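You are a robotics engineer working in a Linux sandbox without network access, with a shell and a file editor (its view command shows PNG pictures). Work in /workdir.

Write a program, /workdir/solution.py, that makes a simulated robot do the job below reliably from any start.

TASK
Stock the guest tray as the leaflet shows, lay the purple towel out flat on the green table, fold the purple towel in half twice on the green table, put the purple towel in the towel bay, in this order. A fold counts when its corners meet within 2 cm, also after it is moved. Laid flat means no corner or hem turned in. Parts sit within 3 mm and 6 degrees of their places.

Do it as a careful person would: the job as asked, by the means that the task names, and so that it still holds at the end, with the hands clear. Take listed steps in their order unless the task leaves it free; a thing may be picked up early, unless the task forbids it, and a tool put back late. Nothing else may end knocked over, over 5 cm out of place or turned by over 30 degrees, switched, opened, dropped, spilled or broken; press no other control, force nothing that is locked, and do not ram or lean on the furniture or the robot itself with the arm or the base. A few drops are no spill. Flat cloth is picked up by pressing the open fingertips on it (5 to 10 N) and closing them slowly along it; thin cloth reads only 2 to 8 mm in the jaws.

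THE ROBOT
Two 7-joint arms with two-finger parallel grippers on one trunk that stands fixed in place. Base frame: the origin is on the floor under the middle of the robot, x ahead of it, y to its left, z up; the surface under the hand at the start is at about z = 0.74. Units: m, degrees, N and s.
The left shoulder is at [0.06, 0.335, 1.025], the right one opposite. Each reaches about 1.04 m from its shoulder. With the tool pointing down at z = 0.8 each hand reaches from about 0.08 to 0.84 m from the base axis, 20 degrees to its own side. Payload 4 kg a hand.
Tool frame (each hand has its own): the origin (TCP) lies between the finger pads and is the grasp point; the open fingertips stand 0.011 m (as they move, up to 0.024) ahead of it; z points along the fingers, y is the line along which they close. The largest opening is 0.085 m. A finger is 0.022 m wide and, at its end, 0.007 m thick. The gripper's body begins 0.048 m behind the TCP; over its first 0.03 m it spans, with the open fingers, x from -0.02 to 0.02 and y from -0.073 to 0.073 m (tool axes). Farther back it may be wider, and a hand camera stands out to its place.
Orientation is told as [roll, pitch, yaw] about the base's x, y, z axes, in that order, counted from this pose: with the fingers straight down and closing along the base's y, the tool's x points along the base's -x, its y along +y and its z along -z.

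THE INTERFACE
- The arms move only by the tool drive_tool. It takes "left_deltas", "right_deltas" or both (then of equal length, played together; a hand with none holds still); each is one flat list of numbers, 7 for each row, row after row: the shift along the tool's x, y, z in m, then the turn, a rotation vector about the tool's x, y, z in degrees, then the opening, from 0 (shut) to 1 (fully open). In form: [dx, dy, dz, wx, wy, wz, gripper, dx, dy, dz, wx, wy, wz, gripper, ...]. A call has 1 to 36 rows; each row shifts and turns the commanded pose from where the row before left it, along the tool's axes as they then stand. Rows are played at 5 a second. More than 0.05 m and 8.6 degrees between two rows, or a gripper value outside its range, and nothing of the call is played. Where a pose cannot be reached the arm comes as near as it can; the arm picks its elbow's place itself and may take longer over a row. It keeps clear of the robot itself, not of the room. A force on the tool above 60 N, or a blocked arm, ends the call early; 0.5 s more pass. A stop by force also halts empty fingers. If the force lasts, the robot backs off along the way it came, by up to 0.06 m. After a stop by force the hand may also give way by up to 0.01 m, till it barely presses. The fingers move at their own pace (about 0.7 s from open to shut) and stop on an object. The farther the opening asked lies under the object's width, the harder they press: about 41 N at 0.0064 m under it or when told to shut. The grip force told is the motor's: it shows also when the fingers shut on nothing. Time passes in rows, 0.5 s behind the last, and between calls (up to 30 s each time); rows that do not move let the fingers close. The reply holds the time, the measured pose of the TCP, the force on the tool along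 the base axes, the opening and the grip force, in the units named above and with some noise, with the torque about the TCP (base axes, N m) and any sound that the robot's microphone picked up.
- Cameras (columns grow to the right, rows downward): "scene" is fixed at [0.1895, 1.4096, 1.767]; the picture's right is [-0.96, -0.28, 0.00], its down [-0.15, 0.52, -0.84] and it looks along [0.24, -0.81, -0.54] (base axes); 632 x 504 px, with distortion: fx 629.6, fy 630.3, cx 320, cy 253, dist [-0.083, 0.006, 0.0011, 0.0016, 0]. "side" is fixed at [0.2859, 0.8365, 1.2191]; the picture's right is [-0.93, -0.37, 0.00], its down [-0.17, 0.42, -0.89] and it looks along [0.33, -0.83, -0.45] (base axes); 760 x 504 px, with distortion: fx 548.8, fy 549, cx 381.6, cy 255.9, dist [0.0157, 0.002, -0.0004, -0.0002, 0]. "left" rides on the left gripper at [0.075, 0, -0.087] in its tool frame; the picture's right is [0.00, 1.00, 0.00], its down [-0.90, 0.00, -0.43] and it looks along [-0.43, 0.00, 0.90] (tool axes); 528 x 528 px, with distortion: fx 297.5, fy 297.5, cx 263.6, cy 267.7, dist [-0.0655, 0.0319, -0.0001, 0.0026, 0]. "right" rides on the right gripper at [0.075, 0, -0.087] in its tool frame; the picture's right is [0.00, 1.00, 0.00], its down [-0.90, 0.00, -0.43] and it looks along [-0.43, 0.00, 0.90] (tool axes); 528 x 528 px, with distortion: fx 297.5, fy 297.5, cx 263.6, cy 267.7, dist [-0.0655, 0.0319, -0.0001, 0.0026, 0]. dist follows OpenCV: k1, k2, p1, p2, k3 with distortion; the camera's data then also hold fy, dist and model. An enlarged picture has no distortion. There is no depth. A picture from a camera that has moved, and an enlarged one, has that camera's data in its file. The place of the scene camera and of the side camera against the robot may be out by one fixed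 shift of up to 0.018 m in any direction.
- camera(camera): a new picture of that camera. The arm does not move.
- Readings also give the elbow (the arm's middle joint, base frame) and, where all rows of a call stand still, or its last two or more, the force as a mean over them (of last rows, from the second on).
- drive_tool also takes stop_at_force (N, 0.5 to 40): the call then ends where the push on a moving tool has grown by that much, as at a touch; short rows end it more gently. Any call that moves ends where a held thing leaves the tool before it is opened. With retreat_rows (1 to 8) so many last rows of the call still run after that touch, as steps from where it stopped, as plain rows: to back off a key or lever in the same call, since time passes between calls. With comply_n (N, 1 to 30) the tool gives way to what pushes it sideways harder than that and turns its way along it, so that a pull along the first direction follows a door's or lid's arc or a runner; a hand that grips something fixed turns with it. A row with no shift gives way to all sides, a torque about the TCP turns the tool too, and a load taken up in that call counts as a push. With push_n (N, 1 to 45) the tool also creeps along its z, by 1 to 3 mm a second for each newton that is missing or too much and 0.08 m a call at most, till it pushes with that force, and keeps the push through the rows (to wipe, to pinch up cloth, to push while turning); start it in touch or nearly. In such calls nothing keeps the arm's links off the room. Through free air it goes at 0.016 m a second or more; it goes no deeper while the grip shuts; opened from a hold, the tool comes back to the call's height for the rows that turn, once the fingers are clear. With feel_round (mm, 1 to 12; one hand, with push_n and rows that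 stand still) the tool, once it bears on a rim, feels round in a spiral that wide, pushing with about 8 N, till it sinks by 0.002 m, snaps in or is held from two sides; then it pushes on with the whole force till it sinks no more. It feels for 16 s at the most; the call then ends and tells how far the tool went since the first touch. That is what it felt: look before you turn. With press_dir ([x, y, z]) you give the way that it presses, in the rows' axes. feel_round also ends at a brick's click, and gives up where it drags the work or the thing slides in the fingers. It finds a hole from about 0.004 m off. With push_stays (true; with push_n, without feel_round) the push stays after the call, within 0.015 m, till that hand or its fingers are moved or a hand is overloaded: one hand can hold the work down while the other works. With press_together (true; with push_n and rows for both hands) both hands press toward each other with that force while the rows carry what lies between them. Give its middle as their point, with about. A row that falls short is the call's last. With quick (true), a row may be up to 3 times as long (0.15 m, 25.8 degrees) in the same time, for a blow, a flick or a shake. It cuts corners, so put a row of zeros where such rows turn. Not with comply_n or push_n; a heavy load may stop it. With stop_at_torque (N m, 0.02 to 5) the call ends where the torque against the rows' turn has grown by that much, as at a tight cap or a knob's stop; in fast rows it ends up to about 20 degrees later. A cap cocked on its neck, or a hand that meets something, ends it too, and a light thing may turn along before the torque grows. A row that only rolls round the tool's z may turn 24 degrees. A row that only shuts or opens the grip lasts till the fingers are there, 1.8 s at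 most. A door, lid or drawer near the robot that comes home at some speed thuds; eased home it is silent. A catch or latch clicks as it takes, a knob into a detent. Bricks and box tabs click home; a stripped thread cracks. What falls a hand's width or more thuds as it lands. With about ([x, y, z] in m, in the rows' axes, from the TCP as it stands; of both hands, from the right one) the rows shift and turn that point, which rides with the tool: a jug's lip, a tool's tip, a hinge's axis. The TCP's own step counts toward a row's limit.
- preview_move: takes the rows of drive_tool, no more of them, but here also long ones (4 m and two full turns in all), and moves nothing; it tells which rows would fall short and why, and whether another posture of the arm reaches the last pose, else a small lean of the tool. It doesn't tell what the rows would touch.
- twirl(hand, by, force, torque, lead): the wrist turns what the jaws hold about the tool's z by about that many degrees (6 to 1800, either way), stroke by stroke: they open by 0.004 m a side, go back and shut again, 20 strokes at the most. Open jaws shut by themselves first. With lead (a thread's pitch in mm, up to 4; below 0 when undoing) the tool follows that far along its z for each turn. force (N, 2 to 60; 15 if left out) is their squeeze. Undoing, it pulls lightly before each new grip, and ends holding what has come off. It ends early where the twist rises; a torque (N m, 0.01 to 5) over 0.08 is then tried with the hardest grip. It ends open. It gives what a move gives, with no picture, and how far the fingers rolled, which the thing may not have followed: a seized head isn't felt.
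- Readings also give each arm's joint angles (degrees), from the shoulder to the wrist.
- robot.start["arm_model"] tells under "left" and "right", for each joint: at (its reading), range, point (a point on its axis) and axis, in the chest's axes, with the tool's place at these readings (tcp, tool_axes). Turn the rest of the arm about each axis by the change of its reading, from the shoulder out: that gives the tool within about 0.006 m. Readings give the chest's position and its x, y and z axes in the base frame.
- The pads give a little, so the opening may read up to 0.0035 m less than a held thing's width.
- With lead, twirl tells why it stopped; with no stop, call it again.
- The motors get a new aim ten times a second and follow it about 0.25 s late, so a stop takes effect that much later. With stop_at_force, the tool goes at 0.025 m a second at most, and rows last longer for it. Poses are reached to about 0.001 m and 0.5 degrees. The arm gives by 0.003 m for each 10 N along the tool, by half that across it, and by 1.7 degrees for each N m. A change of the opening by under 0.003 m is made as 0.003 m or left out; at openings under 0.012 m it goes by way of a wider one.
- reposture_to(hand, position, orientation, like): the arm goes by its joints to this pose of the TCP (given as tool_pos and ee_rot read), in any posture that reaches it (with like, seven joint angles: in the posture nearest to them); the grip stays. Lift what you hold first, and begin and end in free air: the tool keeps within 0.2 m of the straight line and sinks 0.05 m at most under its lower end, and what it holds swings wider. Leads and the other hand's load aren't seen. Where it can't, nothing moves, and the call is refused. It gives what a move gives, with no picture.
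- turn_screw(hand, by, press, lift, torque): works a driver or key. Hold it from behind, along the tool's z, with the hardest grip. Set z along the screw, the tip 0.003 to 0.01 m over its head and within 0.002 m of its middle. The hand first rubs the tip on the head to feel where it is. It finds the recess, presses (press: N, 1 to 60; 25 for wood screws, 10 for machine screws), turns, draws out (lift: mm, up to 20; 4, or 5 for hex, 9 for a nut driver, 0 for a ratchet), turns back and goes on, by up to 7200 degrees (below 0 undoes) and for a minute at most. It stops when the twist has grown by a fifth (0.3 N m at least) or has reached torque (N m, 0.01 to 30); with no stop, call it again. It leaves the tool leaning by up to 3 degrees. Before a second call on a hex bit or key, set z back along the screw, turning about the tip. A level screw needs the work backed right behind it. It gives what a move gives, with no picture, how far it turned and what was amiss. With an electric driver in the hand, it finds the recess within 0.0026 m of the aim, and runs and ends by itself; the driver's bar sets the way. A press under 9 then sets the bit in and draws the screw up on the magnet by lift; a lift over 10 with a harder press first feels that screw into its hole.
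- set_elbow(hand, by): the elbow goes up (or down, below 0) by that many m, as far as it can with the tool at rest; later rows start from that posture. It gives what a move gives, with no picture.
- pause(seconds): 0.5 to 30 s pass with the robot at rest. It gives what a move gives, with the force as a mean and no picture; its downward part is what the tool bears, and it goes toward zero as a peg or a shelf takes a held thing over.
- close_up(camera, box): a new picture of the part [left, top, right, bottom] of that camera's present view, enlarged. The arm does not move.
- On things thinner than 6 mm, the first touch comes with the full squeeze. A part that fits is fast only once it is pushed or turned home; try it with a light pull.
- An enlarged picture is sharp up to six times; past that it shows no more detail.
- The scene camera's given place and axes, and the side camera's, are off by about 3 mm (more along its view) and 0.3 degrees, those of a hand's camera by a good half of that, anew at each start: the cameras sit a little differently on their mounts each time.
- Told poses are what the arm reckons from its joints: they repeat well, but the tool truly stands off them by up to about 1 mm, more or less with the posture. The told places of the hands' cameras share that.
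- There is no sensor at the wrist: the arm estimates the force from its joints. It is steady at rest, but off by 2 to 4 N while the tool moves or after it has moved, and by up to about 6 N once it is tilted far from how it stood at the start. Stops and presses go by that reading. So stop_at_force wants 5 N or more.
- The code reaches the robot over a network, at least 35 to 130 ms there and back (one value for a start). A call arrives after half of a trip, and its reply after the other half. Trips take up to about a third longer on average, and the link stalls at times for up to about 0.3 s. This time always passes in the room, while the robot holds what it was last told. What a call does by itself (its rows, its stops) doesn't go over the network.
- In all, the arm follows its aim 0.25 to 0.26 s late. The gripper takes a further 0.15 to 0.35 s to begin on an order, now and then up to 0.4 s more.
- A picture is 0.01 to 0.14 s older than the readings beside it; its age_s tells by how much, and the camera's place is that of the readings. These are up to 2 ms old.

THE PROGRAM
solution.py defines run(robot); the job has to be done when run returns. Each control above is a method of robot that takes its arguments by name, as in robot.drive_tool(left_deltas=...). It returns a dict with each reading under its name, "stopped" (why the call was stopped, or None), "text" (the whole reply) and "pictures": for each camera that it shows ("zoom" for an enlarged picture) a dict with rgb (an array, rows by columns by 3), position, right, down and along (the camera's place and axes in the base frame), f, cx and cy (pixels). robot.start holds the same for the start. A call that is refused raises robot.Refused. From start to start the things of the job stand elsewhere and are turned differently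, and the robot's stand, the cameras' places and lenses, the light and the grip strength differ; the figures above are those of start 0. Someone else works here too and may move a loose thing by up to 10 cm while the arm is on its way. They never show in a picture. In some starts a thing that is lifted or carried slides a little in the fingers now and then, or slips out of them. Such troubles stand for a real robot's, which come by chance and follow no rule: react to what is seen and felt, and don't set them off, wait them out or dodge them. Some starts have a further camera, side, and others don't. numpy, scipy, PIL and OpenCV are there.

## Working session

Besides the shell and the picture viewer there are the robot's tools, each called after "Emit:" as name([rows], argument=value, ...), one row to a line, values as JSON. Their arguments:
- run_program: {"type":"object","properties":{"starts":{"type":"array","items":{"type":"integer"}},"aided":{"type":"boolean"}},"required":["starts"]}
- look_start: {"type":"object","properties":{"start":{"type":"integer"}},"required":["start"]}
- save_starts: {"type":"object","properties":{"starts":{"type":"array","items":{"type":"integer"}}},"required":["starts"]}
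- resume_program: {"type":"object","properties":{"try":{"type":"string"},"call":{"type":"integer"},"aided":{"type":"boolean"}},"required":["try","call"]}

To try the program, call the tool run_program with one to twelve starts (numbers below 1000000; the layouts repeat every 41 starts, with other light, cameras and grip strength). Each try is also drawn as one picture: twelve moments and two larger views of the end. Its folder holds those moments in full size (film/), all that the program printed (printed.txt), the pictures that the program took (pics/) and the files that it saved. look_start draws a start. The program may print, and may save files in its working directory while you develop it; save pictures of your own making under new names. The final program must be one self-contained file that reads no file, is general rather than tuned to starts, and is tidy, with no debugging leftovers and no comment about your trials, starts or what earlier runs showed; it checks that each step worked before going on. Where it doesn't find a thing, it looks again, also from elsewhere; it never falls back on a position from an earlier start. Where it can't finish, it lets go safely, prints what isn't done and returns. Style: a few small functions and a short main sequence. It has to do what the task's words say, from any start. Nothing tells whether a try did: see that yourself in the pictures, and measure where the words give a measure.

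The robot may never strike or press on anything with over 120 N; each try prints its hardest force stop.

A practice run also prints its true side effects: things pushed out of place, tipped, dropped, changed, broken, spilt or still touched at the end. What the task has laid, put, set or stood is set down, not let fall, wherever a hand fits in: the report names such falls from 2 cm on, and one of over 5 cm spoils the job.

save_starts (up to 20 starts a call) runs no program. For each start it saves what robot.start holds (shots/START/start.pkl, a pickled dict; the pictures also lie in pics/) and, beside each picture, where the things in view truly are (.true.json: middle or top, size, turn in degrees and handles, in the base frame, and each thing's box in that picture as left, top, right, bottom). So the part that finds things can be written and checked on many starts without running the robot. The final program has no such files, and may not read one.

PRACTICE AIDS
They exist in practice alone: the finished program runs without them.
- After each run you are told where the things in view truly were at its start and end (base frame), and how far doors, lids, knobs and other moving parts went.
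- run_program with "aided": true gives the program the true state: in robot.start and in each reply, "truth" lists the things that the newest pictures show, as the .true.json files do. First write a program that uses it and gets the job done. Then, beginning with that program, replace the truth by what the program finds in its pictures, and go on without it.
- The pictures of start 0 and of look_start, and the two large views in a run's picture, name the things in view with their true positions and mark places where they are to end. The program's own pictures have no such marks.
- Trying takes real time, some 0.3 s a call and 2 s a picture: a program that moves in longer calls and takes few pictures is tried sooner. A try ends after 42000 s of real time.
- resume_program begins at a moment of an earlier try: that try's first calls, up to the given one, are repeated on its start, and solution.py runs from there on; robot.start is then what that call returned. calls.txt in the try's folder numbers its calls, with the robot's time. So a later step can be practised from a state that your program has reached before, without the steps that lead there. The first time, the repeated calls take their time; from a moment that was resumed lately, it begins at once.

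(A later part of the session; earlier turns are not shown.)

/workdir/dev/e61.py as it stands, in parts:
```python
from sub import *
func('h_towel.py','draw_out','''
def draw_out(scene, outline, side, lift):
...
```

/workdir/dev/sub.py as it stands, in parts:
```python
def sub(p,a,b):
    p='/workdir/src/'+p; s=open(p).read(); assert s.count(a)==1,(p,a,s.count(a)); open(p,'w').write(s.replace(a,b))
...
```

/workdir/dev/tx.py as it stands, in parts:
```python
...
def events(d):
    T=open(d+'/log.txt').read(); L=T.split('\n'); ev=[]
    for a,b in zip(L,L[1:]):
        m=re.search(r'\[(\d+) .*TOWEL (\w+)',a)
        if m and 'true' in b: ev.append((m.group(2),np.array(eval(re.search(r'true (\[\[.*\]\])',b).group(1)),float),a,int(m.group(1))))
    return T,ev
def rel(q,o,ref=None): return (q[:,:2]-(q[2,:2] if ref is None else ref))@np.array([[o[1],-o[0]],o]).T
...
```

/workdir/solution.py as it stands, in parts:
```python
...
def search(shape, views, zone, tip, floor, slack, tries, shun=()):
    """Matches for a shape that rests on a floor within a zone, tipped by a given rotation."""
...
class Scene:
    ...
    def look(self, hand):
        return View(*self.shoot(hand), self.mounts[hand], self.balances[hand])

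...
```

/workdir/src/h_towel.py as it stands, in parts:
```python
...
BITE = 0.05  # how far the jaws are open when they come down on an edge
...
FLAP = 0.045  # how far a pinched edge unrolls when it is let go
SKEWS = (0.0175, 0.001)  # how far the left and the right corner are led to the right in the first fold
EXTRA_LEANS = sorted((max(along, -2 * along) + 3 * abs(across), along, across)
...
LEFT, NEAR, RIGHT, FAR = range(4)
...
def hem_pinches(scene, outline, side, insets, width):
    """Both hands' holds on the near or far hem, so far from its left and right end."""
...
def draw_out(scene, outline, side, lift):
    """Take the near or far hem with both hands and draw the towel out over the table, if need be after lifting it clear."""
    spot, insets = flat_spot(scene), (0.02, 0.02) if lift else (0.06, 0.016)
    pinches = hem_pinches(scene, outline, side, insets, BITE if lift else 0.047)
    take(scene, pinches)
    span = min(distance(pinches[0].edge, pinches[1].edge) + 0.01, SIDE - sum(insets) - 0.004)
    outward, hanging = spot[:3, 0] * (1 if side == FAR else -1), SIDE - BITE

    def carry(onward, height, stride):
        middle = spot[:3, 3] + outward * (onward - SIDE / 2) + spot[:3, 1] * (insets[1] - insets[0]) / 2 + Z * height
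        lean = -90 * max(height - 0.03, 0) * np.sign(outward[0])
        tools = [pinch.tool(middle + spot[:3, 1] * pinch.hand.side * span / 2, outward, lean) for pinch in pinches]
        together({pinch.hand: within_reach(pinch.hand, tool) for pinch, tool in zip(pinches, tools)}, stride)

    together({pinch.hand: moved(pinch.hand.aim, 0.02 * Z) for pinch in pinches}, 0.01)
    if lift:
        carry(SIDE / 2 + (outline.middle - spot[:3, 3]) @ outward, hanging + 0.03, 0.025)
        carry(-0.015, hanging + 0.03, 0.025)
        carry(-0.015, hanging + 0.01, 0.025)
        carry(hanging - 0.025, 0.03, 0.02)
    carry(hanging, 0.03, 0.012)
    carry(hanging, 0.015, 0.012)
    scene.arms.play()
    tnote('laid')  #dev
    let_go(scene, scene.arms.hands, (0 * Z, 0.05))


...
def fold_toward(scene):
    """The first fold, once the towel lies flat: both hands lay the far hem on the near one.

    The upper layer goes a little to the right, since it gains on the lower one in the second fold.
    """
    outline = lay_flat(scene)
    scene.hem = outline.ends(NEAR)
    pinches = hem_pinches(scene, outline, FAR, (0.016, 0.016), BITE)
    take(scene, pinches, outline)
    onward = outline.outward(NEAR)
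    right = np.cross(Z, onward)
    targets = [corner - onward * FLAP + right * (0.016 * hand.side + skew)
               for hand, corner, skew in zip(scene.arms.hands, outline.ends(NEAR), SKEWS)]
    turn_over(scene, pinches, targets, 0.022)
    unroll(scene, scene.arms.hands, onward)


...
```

Emit:
run_program(starts=[539,556,533,543,568,573,557,536,563,553,551,565], aided=true)

```text
start 539: the program ran to its end; ended at 153 s after 73 calls; force stops 0; side effects: none; picture: runs/076_start539/film.png
truly, at the start (base frame, m): guest tray middle [0.564, -0.446, 0.753], turned -89.0 degrees; green rinsing cup middle [0.519, 0.276, 0.784], turned -92.0 degrees; green cup lid middle [0.429, 0.279, 0.761], turned -92.0 degrees; shampoo bottle middle [0.595, 0.158, 0.79], turned -92.0 degrees; body wash bottle middle [0.525, 0.161, 0.79], turned -92.0 degrees; white soap dish middle [0.325, 0.218, 0.755], turned 37.0 degrees; yellow soap bar middle [0.445, 0.179, 0.759], turned -92.0 degrees; toothbrush box middle [0.605, 0.293, 0.827], turned -92.0 degrees; toothbrush box middle [0.603, 0.233, 0.827], turned -92.0 degrees; purple towel middle [0.503, -0.072, 0.754], its own corners [[0.658, 0.013, 0.743], [0.428, 0.121, 0.746], [0.36, -0.159, 0.743], [0.538, -0.26, 0.758]], 63% lying open; green table top [0.67, -0.1, 0.74], turned -90.0 degrees; towel bay top [0.494, -0.447, 0.745], turned -89.0 degrees; grey parts board middle [0.482, 0.222, 0.753], turned -92.0 degrees; leaflet middle [0.818, -0.088, 0.873], turned -87.0 degrees
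truly, at the end (base frame, m): guest tray middle [0.564, -0.446, 0.753], turned -89.0 degrees; green rinsing cup middle [0.519, 0.276, 0.784], turned -92.0 degrees; green cup lid middle [0.429, 0.279, 0.761], turned -92.0 degrees; shampoo bottle middle [0.595, 0.158, 0.79], turned -92.0 degrees; body wash bottle middle [0.525, 0.161, 0.79], turned -92.0 degrees; white soap dish middle [0.325, 0.218, 0.755], turned 37.0 degrees; yellow soap bar middle [0.445, 0.179, 0.759], turned -92.0 degrees; toothbrush box middle [0.605, 0.293, 0.827], turned -92.0 degrees; toothbrush box middle [0.603, 0.233, 0.827], turned -92.0 degrees; purple towel middle [0.493, -0.448, 0.757], its own corners [[0.413, -0.523, 0.759], [0.417, -0.516, 0.769], [0.412, -0.517, 0.748], [0.41, -0.521, 0.753]], 26% lying open; green table top [0.67, -0.1, 0.74], turned -90.0 degrees; towel bay top [0.494, -0.447, 0.745], turned -89.0 degrees; grey parts board middle [0.482, 0.222, 0.753], turned -92.0 degrees
truly, parts that move: brown carton right bottom flap turns from 90 (shut) to 0 (open) degrees: -0 at the start, -0 to -0 on the way, -0 at the end; brown carton front bottom flap turns from 90 (shut) to 0 (open) degrees: 0 at the start, 0 to 0 on the way, 0 at the end; brown carton back bottom flap turns from 90 (shut) to 0 (open) degrees: 0 at the start, 0 to 0 on the way, 0 at the end; brown carton left bottom flap turns from 90 (shut) to 0 (open) degrees: 0 at the start, 0 to 0 on the way, 0 at the end

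start 556: the program ran to its end; ended at 160 s after 73 calls; force stops 0; side effects: none; picture: runs/076_start556/film.png
truly, at the start (base frame, m): guest tray middle [0.605, -0.348, 0.753], turned -34.0 degrees; green rinsing cup middle [0.607, 0.427, 0.784], turned -101.0 degrees; green cup lid middle [0.519, 0.444, 0.761], turned -101.0 degrees; shampoo bottle middle [0.664, 0.299, 0.79], turned -101.0 degrees; body wash bottle middle [0.595, 0.312, 0.79], turned -101.0 degrees; white soap dish middle [0.436, 0.336, 0.756], turned -126.0 degrees; yellow soap bar middle [0.416, 0.45, 0.758], turned 105.0 degrees; toothbrush box middle [0.694, 0.43, 0.827], turned -101.0 degrees; toothbrush box middle [0.683, 0.371, 0.827], turned -101.0 degrees; purple towel middle [0.578, 0.074, 0.754], its own corners [[0.721, 0.178, 0.743], [0.483, 0.259, 0.744], [0.447, -0.03, 0.743], [0.636, -0.108, 0.758]], 63% lying open; green table top [0.77, 0.05, 0.74], turned -90.0 degrees; towel bay top [0.566, -0.406, 0.745], turned -34.0 degrees; grey parts board middle [0.562, 0.379, 0.753], turned -101.0 degrees
truly, at the end (base frame, m): guest tray middle [0.605, -0.348, 0.753], turned -34.0 degrees; green rinsing cup middle [0.607, 0.427, 0.784], turned -101.0 degrees; green cup lid middle [0.519, 0.444, 0.761], turned -101.0 degrees; shampoo bottle middle [0.664, 0.299, 0.79], turned -101.0 degrees; body wash bottle middle [0.595, 0.312, 0.79], turned -101.0 degrees; white soap dish middle [0.436, 0.336, 0.756], turned -126.0 degrees; yellow soap bar middle [0.416, 0.45, 0.758], turned 105.0 degrees; toothbrush box middle [0.694, 0.43, 0.827], turned -101.0 degrees; toothbrush box middle [0.683, 0.371, 0.827], turned -101.0 degrees; purple towel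 middle [0.562, -0.41, 0.759], its own corners [[0.455, -0.425, 0.759], [0.455, -0.418, 0.766], [0.456, -0.425, 0.748], [0.46, -0.429, 0.754]], 27% lying open; green table top [0.77, 0.05, 0.74], turned -90.0 degrees; towel bay top [0.566, -0.406, 0.745], turned -34.0 degrees; grey parts board middle [0.562, 0.379, 0.753], turned -101.0 degrees

start 533: the program ran to its end; ended at 136 s after 67 calls; force stops 0; side effects: none; picture: runs/076_start533/film.png
truly, at the start (base frame, m): guest tray middle [0.596, -0.404, 0.753], turned 20.0 degrees; green rinsing cup middle [0.565, 0.404, 0.784], turned -92.0 degrees; green cup lid middle [0.408, 0.395, 0.761], turned 3.0 degrees; shampoo bottle middle [0.641, 0.287, 0.79], turned -92.0 degrees; body wash bottle middle [0.571, 0.289, 0.79], turned -92.0 degrees; white soap dish middle [0.366, 0.254, 0.755], turned 50.0 degrees; yellow soap bar middle [0.492, 0.307, 0.759], turned -92.0 degrees; toothbrush box middle [0.651, 0.421, 0.827], turned -92.0 degrees; toothbrush box middle [0.649, 0.361, 0.827], turned -92.0 degrees; purple towel middle [0.604, 0.006, 0.754], its own corners [[0.731, 0.129, 0.743], [0.484, 0.175, 0.744], [0.489, -0.117, 0.743], [0.687, -0.167, 0.758]], 62% lying open; green table top [0.72, 0.0, 0.74], turned -90.0 degrees; towel bay top [0.62, -0.47, 0.745], turned 20.0 degrees; grey parts board middle [0.528, 0.35, 0.753], turned -92.0 degrees
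truly, at the end (base frame, m): guest tray middle [0.596, -0.404, 0.753], turned 20.0 degrees; green rinsing cup middle [0.565, 0.404, 0.784], turned -92.0 degrees; green cup lid middle [0.408, 0.395, 0.761], turned 3.0 degrees; shampoo bottle middle [0.641, 0.287, 0.79], turned -92.0 degrees; body wash bottle middle [0.571, 0.289, 0.79], turned -92.0 degrees; white soap dish middle [0.366, 0.254, 0.755], turned 50.0 degrees; yellow soap bar middle [0.492, 0.307, 0.759], turned -92.0 degrees; toothbrush box middle [0.651, 0.421, 0.827], turned -92.0 degrees; toothbrush box middle [0.649, 0.361, 0.827], turned -92.0 degrees; purple towel middle [0.619, -0.468, 0.758], its own corners [[0.566, -0.563, 0.757], [0.564, -0.561, 0.765], [0.565, -0.557, 0.748], [0.572, -0.564, 0.752]], 27% lying open; green table top [0.72, 0.0, 0.74], turned -90.0 degrees; towel bay top [0.62, -0.47, 0.745], turned 20.0 degrees; grey parts board middle [0.528, 0.35, 0.753], turned -92.0 degrees

start 543: the program ran to its end; ended at 151 s after 67 calls; force stops 0; side effects: none; picture: runs/076_start543/film.png
truly, at the start (base frame, m): guest tray middle [0.731, -0.587, 0.753], turned 29.0 degrees; green rinsing cup middle [0.409, 0.241, 0.784], turned 68.0 degrees; green cup lid middle [0.501, 0.226, 0.761], turned -89.0 degrees; shampoo bottle middle [0.674, 0.116, 0.79], turned -89.0 degrees; body wash bottle middle [0.604, 0.114, 0.79], turned -89.0 degrees; white soap dish middle [0.42, 0.127, 0.756], turned -46.0 degrees; yellow soap bar middle [0.524, 0.127, 0.759], turned -89.0 degrees; toothbrush box middle [0.675, 0.251, 0.827], turned -89.0 degrees; toothbrush box middle [0.677, 0.191, 0.827], turned -89.0 degrees; purple towel middle [0.646, -0.116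, 0.754], its own corners [[0.778, 0.001, 0.743], [0.534, 0.058, 0.744], [0.526, -0.233, 0.743], [0.722, -0.293, 0.758]], 63% lying open; green table top [0.77, -0.15, 0.74], turned -90.0 degrees; towel bay top [0.765, -0.649, 0.745], turned 29.0 degrees
truly, at the end (base frame, m): guest tray middle [0.731, -0.587, 0.753], turned 29.0 degrees; green rinsing cup middle [0.409, 0.241, 0.784], turned 68.0 degrees; green cup lid middle [0.501, 0.226, 0.761], turned -89.0 degrees; shampoo bottle middle [0.674, 0.116, 0.79], turned -89.0 degrees; body wash bottle middle [0.604, 0.114, 0.79], turned -89.0 degrees; white soap dish middle [0.42, 0.127, 0.756], turned -46.0 degrees; yellow soap bar middle [0.524, 0.127, 0.759], turned -89.0 degrees; toothbrush box middle [0.675, 0.251, 0.827], turned -89.0 degrees; toothbrush box middle [0.677, 0.191, 0.827], turned -89.0 degrees; purple towel middle [0.766, -0.65, 0.761], its own corners [[0.723, -0.744, 0.759], [0.735, -0.752, 0.763], [0.726, -0.748, 0.748], [0.737, -0.753, 0.754]], 26% lying open; green table top [0.77, -0.15, 0.74], turned -90.0 degrees; towel bay top [0.765, -0.649, 0.745], turned 29.0 degrees; grey parts board middle [0.557, 0.173, 0.753], turned -89.0 degrees

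start 568: the program ran to its end; ended at 158 s after 73 calls; force stops 0; side effects: none; picture: runs/076_start568/film.png
truly, at the start (base frame, m): guest tray middle [0.745, -0.462, 0.753], turned 106.0 degrees; green rinsing cup middle [0.412, 0.356, 0.784], turned -70.0 degrees; green cup lid middle [0.499, 0.355, 0.761], turned -87.0 degrees; shampoo bottle middle [0.675, 0.248, 0.79], turned -87.0 degrees; body wash bottle middle [0.605, 0.245, 0.79], turned -87.0 degrees; white soap dish middle [0.434, 0.249, 0.756], turned 37.0 degrees; yellow soap bar middle [0.524, 0.256, 0.759], turned -87.0 degrees; toothbrush box middle [0.673, 0.383, 0.827], turned -87.0 degrees; toothbrush box middle [0.676, 0.323, 0.827], turned -87.0 degrees; purple towel middle [0.568, -0.036, 0.754], its own corners [[0.662, 0.114, 0.743], [0.411, 0.1, 0.744], [0.486, -0.182, 0.743], [0.69, -0.184, 0.758]], 63% lying open; green table top [0.77, -0.05, 0.74], turned -90.0 degrees; towel bay top [0.812, -0.442, 0.745], turned 106.0 degrees; grey parts board middle [0.557, 0.303, 0.753], turned -87.0 degrees; leaflet middle [0.897, 0.062, 0.873], turned -86.0 degrees
truly, at the end (base frame, m): guest tray middle [0.745, -0.462, 0.753], turned 106.0 degrees; green rinsing cup middle [0.412, 0.356, 0.784], turned -70.0 degrees; green cup lid middle [0.499, 0.355, 0.761], turned -87.0 degrees; shampoo bottle middle [0.675, 0.248, 0.79], turned -87.0 degrees; body wash bottle middle [0.605, 0.245, 0.79], turned -87.0 degrees; white soap dish middle [0.434, 0.249, 0.756], turned 37.0 degrees; yellow soap bar middle [0.524, 0.256, 0.759], turned -87.0 degrees; toothbrush box middle [0.673, 0.383, 0.827], turned -87.0 degrees; toothbrush box middle [0.676, 0.323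, 0.827], turned -87.0 degrees; purple towel middle [0.808, -0.442, 0.76], its own corners [[0.751, -0.534, 0.758], [0.765, -0.527, 0.769], [0.765, -0.539, 0.748], [0.768, -0.547, 0.753]], 26% lying open; green table top [0.77, -0.05, 0.74], turned -90.0 degrees; towel bay top [0.812, -0.442, 0.745], turned 106.0 degrees; grey parts board middle [0.557, 0.303, 0.753], turned -87.0 degrees

start 573: the program ran to its end; ended at 161 s after 67 calls; force stops 0; side effects: none; picture: runs/076_start573/film.png
truly, at the start (base frame, m): guest tray middle [0.732, -0.438, 0.753], turned 105.0 degrees; green rinsing cup middle [0.605, 0.321, 0.784], turned -92.0 degrees; green cup lid middle [0.429, 0.354, 0.761], turned -147.0 degrees; shampoo bottle middle [0.682, 0.204, 0.79], turned -92.0 degrees; body wash bottle middle [0.612, 0.206, 0.79], turned -92.0 degrees; white soap dish middle [0.413, 0.214, 0.755], turned -24.0 degrees; yellow soap bar middle [0.532, 0.223, 0.759], turned -92.0 degrees; toothbrush box middle [0.691, 0.338, 0.827], turned -92.0 degrees; toothbrush box middle [0.689, 0.278, 0.827], turned -92.0 degrees; purple towel middle [0.633, -0.009, 0.754], its own corners [[0.771, 0.102, 0.743], [0.523, 0.167, 0.75], [0.508, -0.121, 0.743], [0.7, -0.189, 0.758]], 62% lying open; green table top [0.77, -0.05, 0.74], turned -90.0 degrees; towel bay top [0.8, -0.42, 0.745], turned 105.0 degrees; nougat box middle [0.56, -0.287, 0.559], turned -90.0 degrees
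truly, at the end (base frame, m): guest tray middle [0.732, -0.438, 0.753], turned 105.0 degrees; green rinsing cup middle [0.605, 0.321, 0.784], turned -92.0 degrees; green cup lid middle [0.429, 0.354, 0.761], turned -147.0 degrees; shampoo bottle middle [0.682, 0.204, 0.79], turned -92.0 degrees; body wash bottle middle [0.612, 0.206, 0.79], turned -92.0 degrees; white soap dish middle [0.413, 0.214, 0.755], turned -24.0 degrees; yellow soap bar middle [0.532, 0.223, 0.759], turned -92.0 degrees; toothbrush box middle [0.691, 0.338, 0.827], turned -92.0 degrees; toothbrush box middle [0.689, 0.278, 0.827], turned -92.0 degrees; purple towel middle [0.802, -0.428, 0.758], its own corners [[0.74, -0.515, 0.754], [0.744, -0.522, 0.764], [0.741, -0.517, 0.748], [0.758, -0.521, 0.754]], 28% lying open; green table top [0.77, -0.05, 0.74], turned -90.0 degrees; towel bay top [0.8, -0.42, 0.745], turned 105.0 degrees; grey parts board middle [0.568, 0.267, 0.753], turned -92.0 degrees
truly, parts that move: brown carton left wall turns from 90 (shut) to 0 (open) degrees: 2 at the start, 2 to 2 on the way, 2 at the end; brown carton right bottom flap turns from 90 (shut) to 0 (open) degrees: -0 at the start, -0 to -0 on the way, -0 at the end; brown carton right wall turns from 90 (shut) to 0 (open) degrees: 2 at the start, 2 to 2 on the way, 2 at the end; brown carton back bottom flap turns from 90 (shut) to 0 (open) degrees: 0 at the start, 0 to 0 on the way, 0 at the end; brown carton back wall turns from 90 (shut) to 0 (open) degrees: 178 at the start, 178 to 178 on the way, 178 at the end; brown carton front bottom flap turns from 90 (shut) to 0 (open) degrees: 0 at the start, 0 to 0 on the way, 0 at the end

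start 557: the program ran to its end; ended at 157 s after 73 calls; force stops 0; side effects: none; picture: runs/076_start557/film.png
truly, at the start (base frame, m): guest tray middle [0.671, -0.319, 0.753], turned -96.0 degrees; green rinsing cup middle [0.656, 0.382, 0.784], turned -88.0 degrees; green cup lid middle [0.566, 0.379, 0.761], turned -88.0 degrees; shampoo bottle middle [0.74, 0.269, 0.79], turned -88.0 degrees; body wash bottle middle [0.67, 0.267, 0.79], turned -88.0 degrees; white soap dish middle [0.454, 0.365, 0.754], turned 130.0 degrees; yellow soap bar middle [0.487, 0.259, 0.759], turned 75.0 degrees; toothbrush box middle [0.741, 0.404, 0.827], turned -88.0 degrees; toothbrush box middle [0.742, 0.344, 0.827], turned -88.0 degrees; purple towel middle [0.626, 0.012, 0.754], its own corners [[0.787, 0.085, 0.743], [0.571, 0.213, 0.744], [0.476, -0.063, 0.743], [0.645, -0.178, 0.758]], 63% lying open; green table top [0.82, 0.0, 0.74], turned -90.0 degrees; towel bay top [0.601, -0.311, 0.745], turned -96.0 degrees; grey parts board middle [0.623, 0.326, 0.753], turned -88.0 degrees; dried plum tin middle [0.513, -0.19, 0.561], turned -90.0 degrees
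truly, at the end (base frame, m): guest tray middle [0.671, -0.319, 0.753], turned -96.0 degrees; green rinsing cup middle [0.656, 0.382, 0.784], turned -88.0 degrees; green cup lid middle [0.566, 0.379, 0.761], turned -88.0 degrees; shampoo bottle middle [0.74, 0.269, 0.79], turned -88.0 degrees; body wash bottle middle [0.67, 0.267, 0.79], turned -88.0 degrees; white soap dish middle [0.454, 0.365, 0.754], turned 130.0 degrees; yellow soap bar middle [0.487, 0.259, 0.759], turned 75.0 degrees; toothbrush box middle [0.741, 0.404, 0.827], turned -88.0 degrees; toothbrush box middle [0.742, 0.344, 0.827], turned -88.0 degrees; purple towel middle [0.595, -0.312, 0.757], its own corners [[0.508, -0.382, 0.758], [0.509, -0.373, 0.77], [0.515, -0.38, 0.748], [0.512, -0.385, 0.753]], 27% lying open; green table top [0.82, 0.0, 0.74], turned -90.0 degrees; towel bay top [0.601, -0.311, 0.745], turned -96.0 degrees; grey parts board middle [0.623, 0.326, 0.753], turned -88.0 degrees
truly, parts that move: brown carton back bottom flap turns from 90 (shut) to 0 (open) degrees: 0 at the start, 0 to 0 on the way, 0 at the end; brown carton front bottom flap turns from 90 (shut) to 0 (open) degrees: 0 at the start, 0 to 0 on the way, 0 at the end; brown carton right bottom flap turns from 90 (shut) to 0 (open) degrees: -0 at the start, -0 to -0 on the way, -0 at the end; brown carton left bottom flap turns from 90 (shut) to 0 (open) degrees: 0 at the start, 0 to 0 on the way, 0 at the end

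start 536: the program ran to its end; ended at 165 s after 73 calls; force stops 0; side effects: none; picture: runs/076_start536/film.png
truly, at the start (base frame, m): guest tray middle [0.574, -0.545, 0.753], turned -109.0 degrees; green rinsing cup middle [0.505, 0.255, 0.784], turned -90.0 degrees; green cup lid middle [0.304, 0.27, 0.758], turned 15.0 degrees; shampoo bottle middle [0.585, 0.14, 0.79], turned -90.0 degrees; body wash bottle middle [0.515, 0.14, 0.79], turned -90.0 degrees; white soap dish middle [0.3, 0.095, 0.754], turned 1.0 degrees; yellow soap bar middle [0.435, 0.155, 0.759], turned -90.0 degrees; toothbrush box middle [0.59, 0.275, 0.827], turned -90.0 degrees; toothbrush box middle [0.59, 0.215, 0.827], turned -90.0 degrees; purple towel middle [0.488, -0.156, 0.754], its own corners [[0.626, -0.046, 0.743], [0.385, 0.024, 0.744], [0.362, -0.267, 0.743], [0.555, -0.336, 0.758]], 62% lying open; green table top [0.67, -0.15, 0.74], turned -90.0 degrees; towel bay top [0.507, -0.522, 0.745], turned -109.0 degrees; grey parts board middle [0.47, 0.2, 0.753], turned -90.0 degrees; leaflet middle [0.837, -0.137, 0.873], turned -91.0 degrees
truly, at the end (base frame, m): guest tray middle [0.574, -0.545, 0.753], turned -109.0 degrees; green rinsing cup middle [0.505, 0.255, 0.784], turned -90.0 degrees; green cup lid middle [0.304, 0.27, 0.758], turned 15.0 degrees; shampoo bottle middle [0.585, 0.14, 0.79], turned -90.0 degrees; body wash bottle middle [0.515, 0.14, 0.79], turned -90.0 degrees; white soap dish middle [0.3, 0.095, 0.754], turned 1.0 degrees; yellow soap bar middle [0.435, 0.155, 0.759], turned -90.0 degrees; toothbrush box middle [0.59, 0.275, 0.827], turned -90.0 degrees; toothbrush box middle [0.59, 0.215, 0.827], turned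 -90.0 degrees; purple towel middle [0.501, -0.526, 0.758], its own corners [[0.403, -0.583, 0.759], [0.412, -0.582, 0.765], [0.412, -0.581, 0.748], [0.409, -0.584, 0.753]], 26% lying open; green table top [0.67, -0.15, 0.74], turned -90.0 degrees; towel bay top [0.507, -0.522, 0.745], turned -109.0 degrees; grey parts board middle [0.47, 0.2, 0.753], turned -90.0 degrees

start 563: the program ran to its end; ended at 173 s after 82 calls; force stops 0; side effects: none; picture: runs/076_start563/film.png
truly, at the start (base frame, m): guest tray middle [0.641, -0.502, 0.753], turned -55.0 degrees; green rinsing cup middle [0.6, 0.342, 0.784], turned -94.0 degrees; green cup lid middle [0.51, 0.348, 0.761], turned -94.0 degrees; shampoo bottle middle [0.428, 0.355, 0.79], turned -4.0 degrees; body wash bottle middle [0.449, 0.44, 0.755], turned -3.0 degrees; white soap dish middle [0.417, 0.264, 0.756], turned 71.0 degrees; yellow soap bar middle [0.523, 0.246, 0.759], turned -94.0 degrees; toothbrush box middle [0.686, 0.356, 0.827], turned -94.0 degrees; toothbrush box middle [0.682, 0.296, 0.827], turned -94.0 degrees; purple towel middle [0.569, -0.05, 0.754], its own corners [[0.7, 0.069, 0.743], [0.456, 0.125, 0.744], [0.45, -0.167, 0.743], [0.646, -0.225, 0.758]], 62% lying open; green table top [0.77, -0.05, 0.74], turned -90.0 degrees; towel bay top [0.583, -0.542, 0.745], turned -55.0 degrees; grey parts board middle [0.561, 0.289, 0.753], turned -94.0 degrees
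truly, at the end (base frame, m): guest tray middle [0.641, -0.502, 0.753], turned -55.0 degrees; green rinsing cup middle [0.6, 0.342, 0.784], turned -94.0 degrees; green cup lid middle [0.51, 0.348, 0.761], turned -94.0 degrees; shampoo bottle middle [0.428, 0.355, 0.79], turned -4.0 degrees; body wash bottle middle [0.449, 0.44, 0.755], turned -3.0 degrees; white soap dish middle [0.417, 0.264, 0.756], turned 71.0 degrees; yellow soap bar middle [0.523, 0.246, 0.759], turned -94.0 degrees; toothbrush box middle [0.686, 0.356, 0.827], turned -94.0 degrees; toothbrush box middle [0.682, 0.296, 0.827], turned -94.0 degrees; purple towel middle [0.581, -0.533, 0.759], its own corners [[0.475, -0.515, 0.757], [0.476, -0.519, 0.763], [0.478, -0.504, 0.748], [0.476, -0.524, 0.753]], 28% lying open; green table top [0.77, -0.05, 0.74], turned -90.0 degrees; towel bay top [0.583, -0.542, 0.745], turned -55.0 degrees; grey parts board middle [0.561, 0.289, 0.753], turned -94.0 degrees
truly, parts that move: brown carton back bottom flap turns from 90 (shut) to 0 (open) degrees: 0 at the start, 0 to 0 on the way, 0 at the end; brown carton front bottom flap turns from 90 (shut) to 0 (open) degrees: 0 at the start, 0 to 0 on the way, 0 at the end; brown carton left bottom flap turns from 90 (shut) to 0 (open) degrees: 0 at the start, 0 to 0 on the way, 0 at the end

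start 553: the program ran to its end; ended at 187 s after 82 calls; force stops 0; side effects: none; picture: runs/076_start553/film.png
truly, at the start (base frame, m): guest tray middle [0.583, -0.528, 0.753], turned -41.0 degrees; green rinsing cup middle [0.57, 0.322, 0.784], turned -94.0 degrees; green cup lid middle [0.48, 0.329, 0.761], turned -94.0 degrees; shampoo bottle middle [0.641, 0.201, 0.79], turned -94.0 degrees; body wash bottle middle [0.407, 0.26, 0.79], turned 80.0 degrees; white soap dish middle [0.367, 0.346, 0.754], turned 115.0 degrees; yellow soap bar middle [0.369, 0.209, 0.758], turned 6.0 degrees; toothbrush box middle [0.656, 0.336, 0.827], turned -94.0 degrees; toothbrush box middle [0.652, 0.276, 0.827], turned -94.0 degrees; purple towel middle [0.548, -0.073, 0.754], its own corners [[0.697, 0.021, 0.743], [0.465, 0.117, 0.744], [0.411, -0.17, 0.743], [0.594, -0.26, 0.758]], 63% lying open; green table top [0.72, -0.1, 0.74], turned -90.0 degrees; towel bay top [0.537, -0.58, 0.745], turned -41.0 degrees; grey parts board middle [0.531, 0.27, 0.753], turned -94.0 degrees
truly, at the end (base frame, m): guest tray middle [0.583, -0.528, 0.753], turned -41.0 degrees; green rinsing cup middle [0.57, 0.322, 0.784], turned -94.0 degrees; green cup lid middle [0.48, 0.329, 0.761], turned -94.0 degrees; shampoo bottle middle [0.641, 0.201, 0.79], turned -94.0 degrees; body wash bottle middle [0.407, 0.26, 0.79], turned 80.0 degrees; white soap dish middle [0.367, 0.346, 0.754], turned 115.0 degrees; yellow soap bar middle [0.369, 0.209, 0.758], turned 6.0 degrees; toothbrush box middle [0.656, 0.336, 0.827], turned -94.0 degrees; toothbrush box middle [0.652, 0.276, 0.827], turned -94.0 degrees; purple towel middle [0.53, -0.581, 0.758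], its own corners [[0.427, -0.596, 0.759], [0.421, -0.583, 0.755], [0.428, -0.596, 0.748], [0.429, -0.607, 0.754]], 28% lying open; green table top [0.72, -0.1, 0.74], turned -90.0 degrees; towel bay top [0.537, -0.58, 0.745], turned -41.0 degrees; grey parts board middle [0.531, 0.27, 0.753], turned -94.0 degrees

start 551: the program ran to its end; ended at 159 s after 73 calls; force stops 0; side effects: none; picture: runs/076_start551/film.png
truly, at the start (base frame, m): guest tray middle [0.662, -0.374, 0.753], turned -19.0 degrees; green rinsing cup middle [0.62, 0.43, 0.784], turned -95.0 degrees; green cup lid middle [0.53, 0.438, 0.761], turned -95.0 degrees; shampoo bottle middle [0.689, 0.308, 0.79], turned -95.0 degrees; body wash bottle middle [0.464, 0.324, 0.79], turned 55.0 degrees; white soap dish middle [0.449, 0.475, 0.756], turned 178.0 degrees; yellow soap bar middle [0.541, 0.336, 0.759], turned -95.0 degrees; toothbrush box middle [0.706, 0.442, 0.827], turned -95.0 degrees; toothbrush box middle [0.701, 0.382, 0.827], turned -95.0 degrees; purple towel middle [0.591, 0.07, 0.754], its own corners [[0.755, 0.137, 0.743], [0.543, 0.272, 0.744], [0.439, -0.001, 0.743], [0.605, -0.121, 0.758]], 63% lying open; green table top [0.77, 0.05, 0.74], turned -90.0 degrees; towel bay top [0.64, -0.44, 0.745], turned -19.0 degrees; grey parts board middle [0.58, 0.378, 0.753], turned -95.0 degrees
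truly, at the end (base frame, m): guest tray middle [0.662, -0.374, 0.753], turned -19.0 degrees; green rinsing cup middle [0.62, 0.43, 0.784], turned -95.0 degrees; green cup lid middle [0.53, 0.438, 0.761], turned -95.0 degrees; shampoo bottle middle [0.689, 0.308, 0.79], turned -95.0 degrees; body wash bottle middle [0.464, 0.324, 0.79], turned 55.0 degrees; white soap dish middle [0.449, 0.475, 0.756], turned 178.0 degrees; yellow soap bar middle [0.541, 0.336, 0.759], turned -95.0 degrees; toothbrush box middle [0.706, 0.442, 0.827], turned -95.0 degrees; toothbrush box middle [0.701, 0.382, 0.827], turned -95.0 degrees; purple towel middle [0.638, -0.443, 0.758], its own corners [[0.539, -0.489, 0.758], [0.546, -0.487, 0.769], [0.54, -0.483, 0.748], [0.539, -0.491, 0.752]], 27% lying open; green table top [0.77, 0.05, 0.74], turned -90.0 degrees; towel bay top [0.64, -0.44, 0.745], turned -19.0 degrees; grey parts board middle [0.58, 0.378, 0.753], turned -95.0 degrees
truly, parts that move: brown carton back bottom flap turns from 90 (shut) to 0 (open) degrees: 0 at the start, 0 to 0 on the way, 0 at the end; brown carton front bottom flap turns from 90 (shut) to 0 (open) degrees: 0 at the start, 0 to 0 on the way, 0 at the end; brown carton left bottom flap turns from 90 (shut) to 0 (open) degrees: 0 at the start, 0 to 0 on the way, 0 at the end

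start 565: the program ran to its end; ended at 155 s after 73 calls; force stops 0; side effects: none; picture: runs/076_start565/film.png
truly, at the start (base frame, m): guest tray middle [0.493, -0.419, 0.753], turned 20.0 degrees; green rinsing cup middle [0.502, 0.412, 0.784], turned -99.0 degrees; green cup lid middle [0.337, 0.44, 0.761], turned 85.0 degrees; shampoo bottle middle [0.564, 0.286, 0.79], turned -99.0 degrees; body wash bottle middle [0.495, 0.296, 0.79], turned -99.0 degrees; white soap dish middle [0.306, 0.298, 0.756], turned -124.0 degrees; yellow soap bar middle [0.418, 0.323, 0.759], turned -99.0 degrees; toothbrush box middle [0.589, 0.419, 0.827], turned -99.0 degrees; toothbrush box middle [0.581, 0.359, 0.827], turned -99.0 degrees; purple towel middle [0.488, -0.017, 0.754], its own corners [[0.629, 0.09, 0.743], [0.389, 0.165, 0.744], [0.36, -0.125, 0.743], [0.55, -0.199, 0.758]], 62% lying open; green table top [0.67, 0.0, 0.74], turned -90.0 degrees; towel bay top [0.516, -0.485, 0.745], turned 20.0 degrees; grey parts board middle [0.46, 0.363, 0.753], turned -99.0 degrees; leaflet middle [0.825, -0.068, 0.873], turned -84.0 degrees
truly, at the end (base frame, m): guest tray middle [0.493, -0.419, 0.753], turned 20.0 degrees; green rinsing cup middle [0.502, 0.412, 0.784], turned -99.0 degrees; green cup lid middle [0.337, 0.44, 0.761], turned 85.0 degrees; shampoo bottle middle [0.564, 0.286, 0.79], turned -99.0 degrees; body wash bottle middle [0.495, 0.296, 0.79], turned -99.0 degrees; white soap dish middle [0.306, 0.298, 0.756], turned -124.0 degrees; yellow soap bar middle [0.418, 0.323, 0.759], turned -99.0 degrees; toothbrush box middle [0.589, 0.419, 0.827], turned -99.0 degrees; toothbrush box middle [0.581, 0.359, 0.827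], turned -99.0 degrees; purple towel middle [0.513, -0.486, 0.758], its own corners [[0.472, -0.589, 0.759], [0.469, -0.582, 0.769], [0.472, -0.583, 0.748], [0.475, -0.588, 0.753]], 27% lying open; green table top [0.67, 0.0, 0.74], turned -90.0 degrees; towel bay top [0.516, -0.485, 0.745], turned 20.0 degrees; grey parts board middle [0.46, 0.363, 0.753], turned -99.0 degrees
truly, parts that move: brown carton back bottom flap turns from 90 (shut) to 0 (open) degrees: 0 at the start, 0 to 0 on the way, 0 at the end; brown carton left bottom flap turns from 90 (shut) to 0 (open) degrees: 0 at the start, 0 to 0 on the way, 0 at the end
```

```bash
cd /workdir/dev && python3 tx.py 076 && python3 f1.py 076
```

```text
076_533 d1 T0 l1  AB,DC  -5, 15  -5,  0 | aim  -2, 14 | ABD   5,  4   3,  5  -2,  1 zB 20 [ 7  7] | bay   1,  6   2,  3  -4,  9 zB 20 [ 9  9] 
076_536 d2 T0 l1  AB,DC   3, 15   1,  0 | aim  -5, 12 | ABD   8,  9  -3,  9   4,  0 zB 25 [11 12] | bay   8,  4   0,  1   2,  4 zB 20 [ 9  9] 
076_539 d2 T0 l1  AB,DC   5, 14   1, -4 | aim  -7,  5 | ABD   2,  6  -2, -2   3, -4 zB 24 [10 10] | bay  -1,  6  -5, -1   2,  4 zB 24 [ 8  8] 
076_543 d1 T0 r1  AB,DC   5, 19  -6,  0 | aim -10, 10 | ABD  -1, -1  -9,  9  -3,  1 zB 22 [12 12] | bay   0, -5  -6,  8  -7, 10 zB 18 [16 16] 
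076_551 d2 T0 l1  AB,DC   1, 17   1, -3 | aim  -4,  9 | ABD   4,  6  -3,  3   4, -3 zB 24 [ 9  9] | bay  -1,  6  -7,  2  -1,  8 zB 24 [ 8  8] 
076_553 d2 T0 l1  AB,DC -13, 18  -7, -2 | aim   1,  8 | ABD   1,  7   9, -4  -6, -1 zB 15 [13 15] | bay   1,  1  14, -6  -8,  8 zB 10 [14 25] 
076_556 d2 T0 l1  AB,DC  -9, 20  -9, -4 | aim  -2,  9 | ABD  -2,  5   6, -3  -5, -3 zB 21 [11 11] | bay   1,  1   4, -6  -5,  1 zB 21 [ 7 12] 
076_557 d2 T0 l1  AB,DC -14,  2   2, -3 | aim   3,  7 | ABD   4,  8   6, -2   6, -3 zB 26 [11 11] | bay   7,  2   6, -7   3,  5 zB 25 [ 9 12] 
076_563 d2 T0 l1  AB,DC   3, 18  -8,  0 | aim  -9, 10 | ABD   0,  1  -7, 10  -6,  0 zB 21 [12 12] | bay  -7,  9 -11, 11 -15, 14 zB 18 [20 20] 
076_565 d2 T0 r1  AB,DC  -1, 13  -1, -2 | aim  -4,  9 | ABD   5,  6   0,  3   2, -1 zB 23 [ 7  7] | bay   2,  6   2, -2  -1,  6 zB 24 [ 7  8] 
076_568 d2 T0 r1  AB,DC  17, 18  -2, -4 | aim -13,  3 | ABD  10,-12  -8, -8   1, -4 zB 25 [18 18] | bay  12, -9  -4,-11   0,  9 zB 24 [21 21] 
076_573 d1 T0 r1  AB,DC  -8, 21 -14, -2 | aim  -2,  8 | ABD  -1, -2  -4,  7 -13,  0 zB 21 [13 13] | bay   0, -2  -1,  6 -15,  9 zB 19 [18 18] 
           inset  over    eA    eB   eBn   eAn    mB   mBn     w shear  Lfar Lleft Lnear   yaw draws  pinA pinAn   tuA  tuAn    DC   DCn     x     y
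076_533       14    -5     1     0    -1     0    -2    -0   6.8    15   307   313   305     2     1     1    43    13   -43     0    -5   354   200
076_536       14     3     2     2    -1    -1    -2    -4   4.4     2   314   316   314    -1     2     1    42    11   -44     0     1   302    44
076_539       12     5     2     1     0     1    -2    -3   4.3    -2   316   317   313     0     2     1    43    14   -45    -4     1   301    76
076_543       18     5     0     0    -1     1    -4    -3   5.3     8   310   317   309     0     1     3    43    18   -44     0    -6   405    43
076_551       15     1     2     3     1     1    -3    -2   5.6    -3   316   316   313     0     2     2    42    13   -45    -3     1   397   227
076_553       16   -13     2     1    -3    -2    -2    -1   4.8   -14   315   312   311    -2     2     3    40    11   -42    -2    -7   358    91
076_556       18    -8     3     3    -3    -1    -1    -2   7.6    -7   316   316   314    -1     2     1    40    12   -42    -4    -9   402   222
076_557        1   -14     2    -1    -1    -1    -5    -8   5.9   -10   316   317   312    -1     2     1    40    13   -41    -3     2   437   164
076_563       17     3     1     2    -2    -0    -2    -4   4.3   -11   315   317   313    -1     2     3    42    14   -43    -0    -8   400   101
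076_565       11    -1    -0    -0    -2    -1    -3    -4   4.3    -3   315   316   313    -0     2     2    42    14   -44    -2    -1   304   197
076_568       16    17     1    -1     1     1    -3    -4   7.2   -10   316   317   313     0     2     3    40    16   -46    -4    -2   399    70
076_573       20    -7     1     1    -2    -1    -3    -3   6.4   -11   308   319   309     2     1    -1    41    14   -43    -1   -14   404    80
mean        14.4  -1.2   1.4   0.9  -1.2  -0.3  -2.7  -3.2   5.6  -3.8 313.7 316.1 311.6  -0.0   1.8   1.7  41.5  13.6 -43.7  -2.0  -3.9 371.9 126.2
sd           4.6   8.4   0.9   1.3   1.3   1.0   1.0   1.9   1.2   8.3   3.1   1.8   2.5   1.2   0.4   1.1   1.2   1.9   1.3   1.6   4.8  45.1  67.4
c inset     1.00  0.31 -0.11  0.47 -0.17  0.15  0.58  0.68  0.21 -0.00 -0.31  0.03 -0.10  0.18 -0.33  0.19  0.08  0.17 -0.37  0.14 -0.70  0.03 -0.23
c over      0.31  1.00 -0.37 -0.11  0.66  0.76  0.05 -0.02 -0.09  0.18  0.14  0.37  0.24  0.11  0.09  0.42  0.34  0.61 -0.90 -0.03  0.26 -0.19 -0.42
```

```bash
cd /workdir/dev && cat > f2.py <<'EOF'
from tx import *
rows=[]
for run in sys.argv[1:]:
  for d in sorted(glob.glob(f'/workdir/runs/{run}_start*')):
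    try: T,ev=events(d); src=open(d+'/solution.py').read()
    except Exception: continue
    t=[i for i,e in enumerate(ev) if e[0]=='turned']
    if len(t)<1 or len(ev)<t[0]+2: continue
    i=t[0]; look=[e for e in ev[:i] if e[0]=='look'][-1]; pin=ev[i-1]; after=ev[i+1]
    m=np.array(eval(re.search(r'look (\[\[.*?\]\])',look[2]).group(1)),float); q0=look[1][:,:2]; q1=after[1][:,:2]; qt=ev[i][1][:,:2]
    r=(m[2]-m[1])/np.linalg.norm(m[2]-m[1]); n=np.array([r[1],-r[0]]); F=np.array([n,r]).T
    w=re.findall(r"'(?:left|right)', ([0-9.]+)",pin[2]); tips=[np.array(eval(x))[:2]*1000 for x in re.findall(r"array\((\[.*?\])\)",pin[2])][-2:]
    sk=np.array(eval(re.search(r'SKEWS = (\(.*?\))',src).group(1)))*1000
    al=(q0[3]-q0[0])/np.linalg.norm(q0[3]-q0[0])
    for h,(c,b,sg) in enumerate(((0,1,1),(3,2,-1))):
        rows.append((h,sg*(tips[h]-q0[c])@al,float(w[h])*1000,*((q1[c]-m[b])@F-(0,sk[h]))*(1,sg),*((q1[c]-qt[c])@F)*(1,sg),((pin[1][c,:2]-q0[c])@F)[0],pin[1][c,2]-740,d.split('/')[-1]))
M=np.array([r[:-1] for r in rows])
print('hand dist | n   w        over      inward(rel. aim)   moved n')
for h in (0,1):
  for lo in np.arange(8,21,1.0):
    k=(M[:,0]==h)&(M[:,1]>=lo)&(M[:,1]<lo+1)
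    if k.any(): print(h,lo,'|%3d'%k.sum(),'  '.join('%5.1f±%3.1f'%(M[k,j].mean(),M[k,j].std()) for j in (2,3,4,7,8)))
print('by width')
for lo,hi in ((0,4.7),(4.7,5.5),(5.5,6.5),(6.5,12)):
    k=(M[:,2]>=lo)&(M[:,2]<hi); print(lo,hi,'|%3d'%k.sum(),'  '.join('%5.1f±%3.1f'%(M[k,j].mean(),M[k,j].std()) for j in (1,3,4,7,8)))
EOF
python3 f2.py 050 051 052 053 054 055 056 060 063 064 067 069 070 076; grep -m1 -A1 "TOWEL pinched" ../runs/076_start557/log.txt | cut -c1-400
```

```text
hand dist | n   w        over      inward(rel. aim)   moved n
0 13.0 |  1   4.3±0.0    3.0±0.0   -4.0±0.0   43.0±0.0    9.0±0.0
0 14.0 |  9   5.0±0.8   -0.7±1.1   -3.0±1.6   42.7±0.8    8.1±1.3
0 15.0 | 25   5.0±0.9   -0.8±3.5   -4.3±2.1   42.7±0.6    8.1±1.7
0 16.0 | 20   5.0±0.8   -0.2±2.4   -5.3±1.6   42.3±1.1    8.0±1.9
0 17.0 | 26   5.1±1.0   -0.0±3.6   -4.5±1.9   42.3±1.2    7.5±2.3
0 18.0 | 12   4.8±0.8   -4.2±9.6   -7.6±5.5   42.3±1.3    7.7±2.1
0 19.0 |  6   5.6±1.1   -3.8±4.4   -5.1±2.2   41.9±0.9    7.0±1.6
0 20.0 |  1   4.8±0.0  -10.4±0.0   -2.8±0.0   39.9±0.0    8.0±0.0
1 9.0 |  1   5.9±0.0   15.1±0.0   -1.5±0.0   30.1±0.0    1.0±0.0
1 10.0 |  1   7.3±0.0   -2.9±0.0    6.1±0.0   38.0±0.0    8.0±0.0
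1 12.0 |  3   4.1±0.2    1.1±1.6    4.0±0.8   43.7±0.5   10.0±0.0
1 13.0 |  7   4.8±0.9   -0.3±1.7    4.0±1.5   42.8±0.9   10.1±0.3
1 14.0 | 20   5.4±1.2   -1.4±2.7    3.0±1.5   42.1±1.2    9.3±1.6
1 15.0 | 20   5.2±1.1   -1.3±3.0    2.7±1.7   42.8±1.9    9.2±1.9
1 16.0 | 30   5.1±1.0   -1.1±2.4    1.2±1.6   43.2±1.5    9.6±1.8
1 17.0 | 13   5.4±1.2   -1.1±2.2    0.2±1.5   43.1±1.6    9.5±1.6
1 18.0 |  3   4.3±0.0   -2.3±1.2    0.2±1.9   44.0±0.8    8.7±1.9
1 19.0 |  2   4.5±0.2   -4.1±0.0   -1.4±0.5   42.5±0.5   11.5±1.5
by width
0 4.7 |113  16.3±1.5   -0.4±2.4   -1.7±3.9   43.2±1.0    8.8±1.9
4.7 5.5 | 18  16.8±1.4   -3.0±7.3   -2.3±5.5   42.5±1.5    9.3±1.3
5.5 6.5 | 40  16.3±1.8   -1.6±4.8   -1.9±4.4   41.5±2.0    8.4±2.3
6.5 12 | 29  15.9±1.7   -1.8±4.3    0.7±3.3   41.6±1.9    7.4±2.4
[20 41 111] TOWEL pinched [('left', 0.0064, 'G16.5', [-3.1, 1.1, 6.6], array([0.6015, 0.1361, 0.7687]), np.float64(0.0445), [23.3, 49.9, 6.6, 84.4, -7.6, 41.0, 95.7]), ('right', 0.0044, 'G46.7', [-3.1, 1.2, 6.0], array([ 0.5193, -0.0597,  0.7662]), np.float64(0.0429), [34.4, 47.0, 3.0, 91.9, 2.8, 37.8, 36.0])]
[20 41 111]    true [[787, 85, 743], [577, 185, 743], [516, -75, 744], [646, -178, 758]] 0.59 0.782
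```

```bash
cd /workdir/dev && python3 - <<'EOF'
from sub import *
sub('h_towel.py','SKEWS = (0.0175, 0.001)','CORNER_HOLD = 0.013  # how far from a corner a hem is taken, so that the corner itself is in the jaws\nSKEWS = (0.017, 0.001)')
sub('h_towel.py','hem_pinches(scene, outline, FAR, (0.016, 0.016), BITE)','hem_pinches(scene, outline, FAR, (CORNER_HOLD, CORNER_HOLD), BITE)')
sub('h_towel.py','right * (0.016 * hand.side + skew)','right * (CORNER_HOLD * hand.side + skew)')
sub('h_towel.py','(0.02, 0.02) if lift else (0.06, 0.016)','(0.018, 0.018) if lift else (0.06, 0.014)')
EOF
python3 -c "from mkvar import *; mk(dict(TOWEL, attempts=2), {}, {})"
```

```text
2179 solution.py
```

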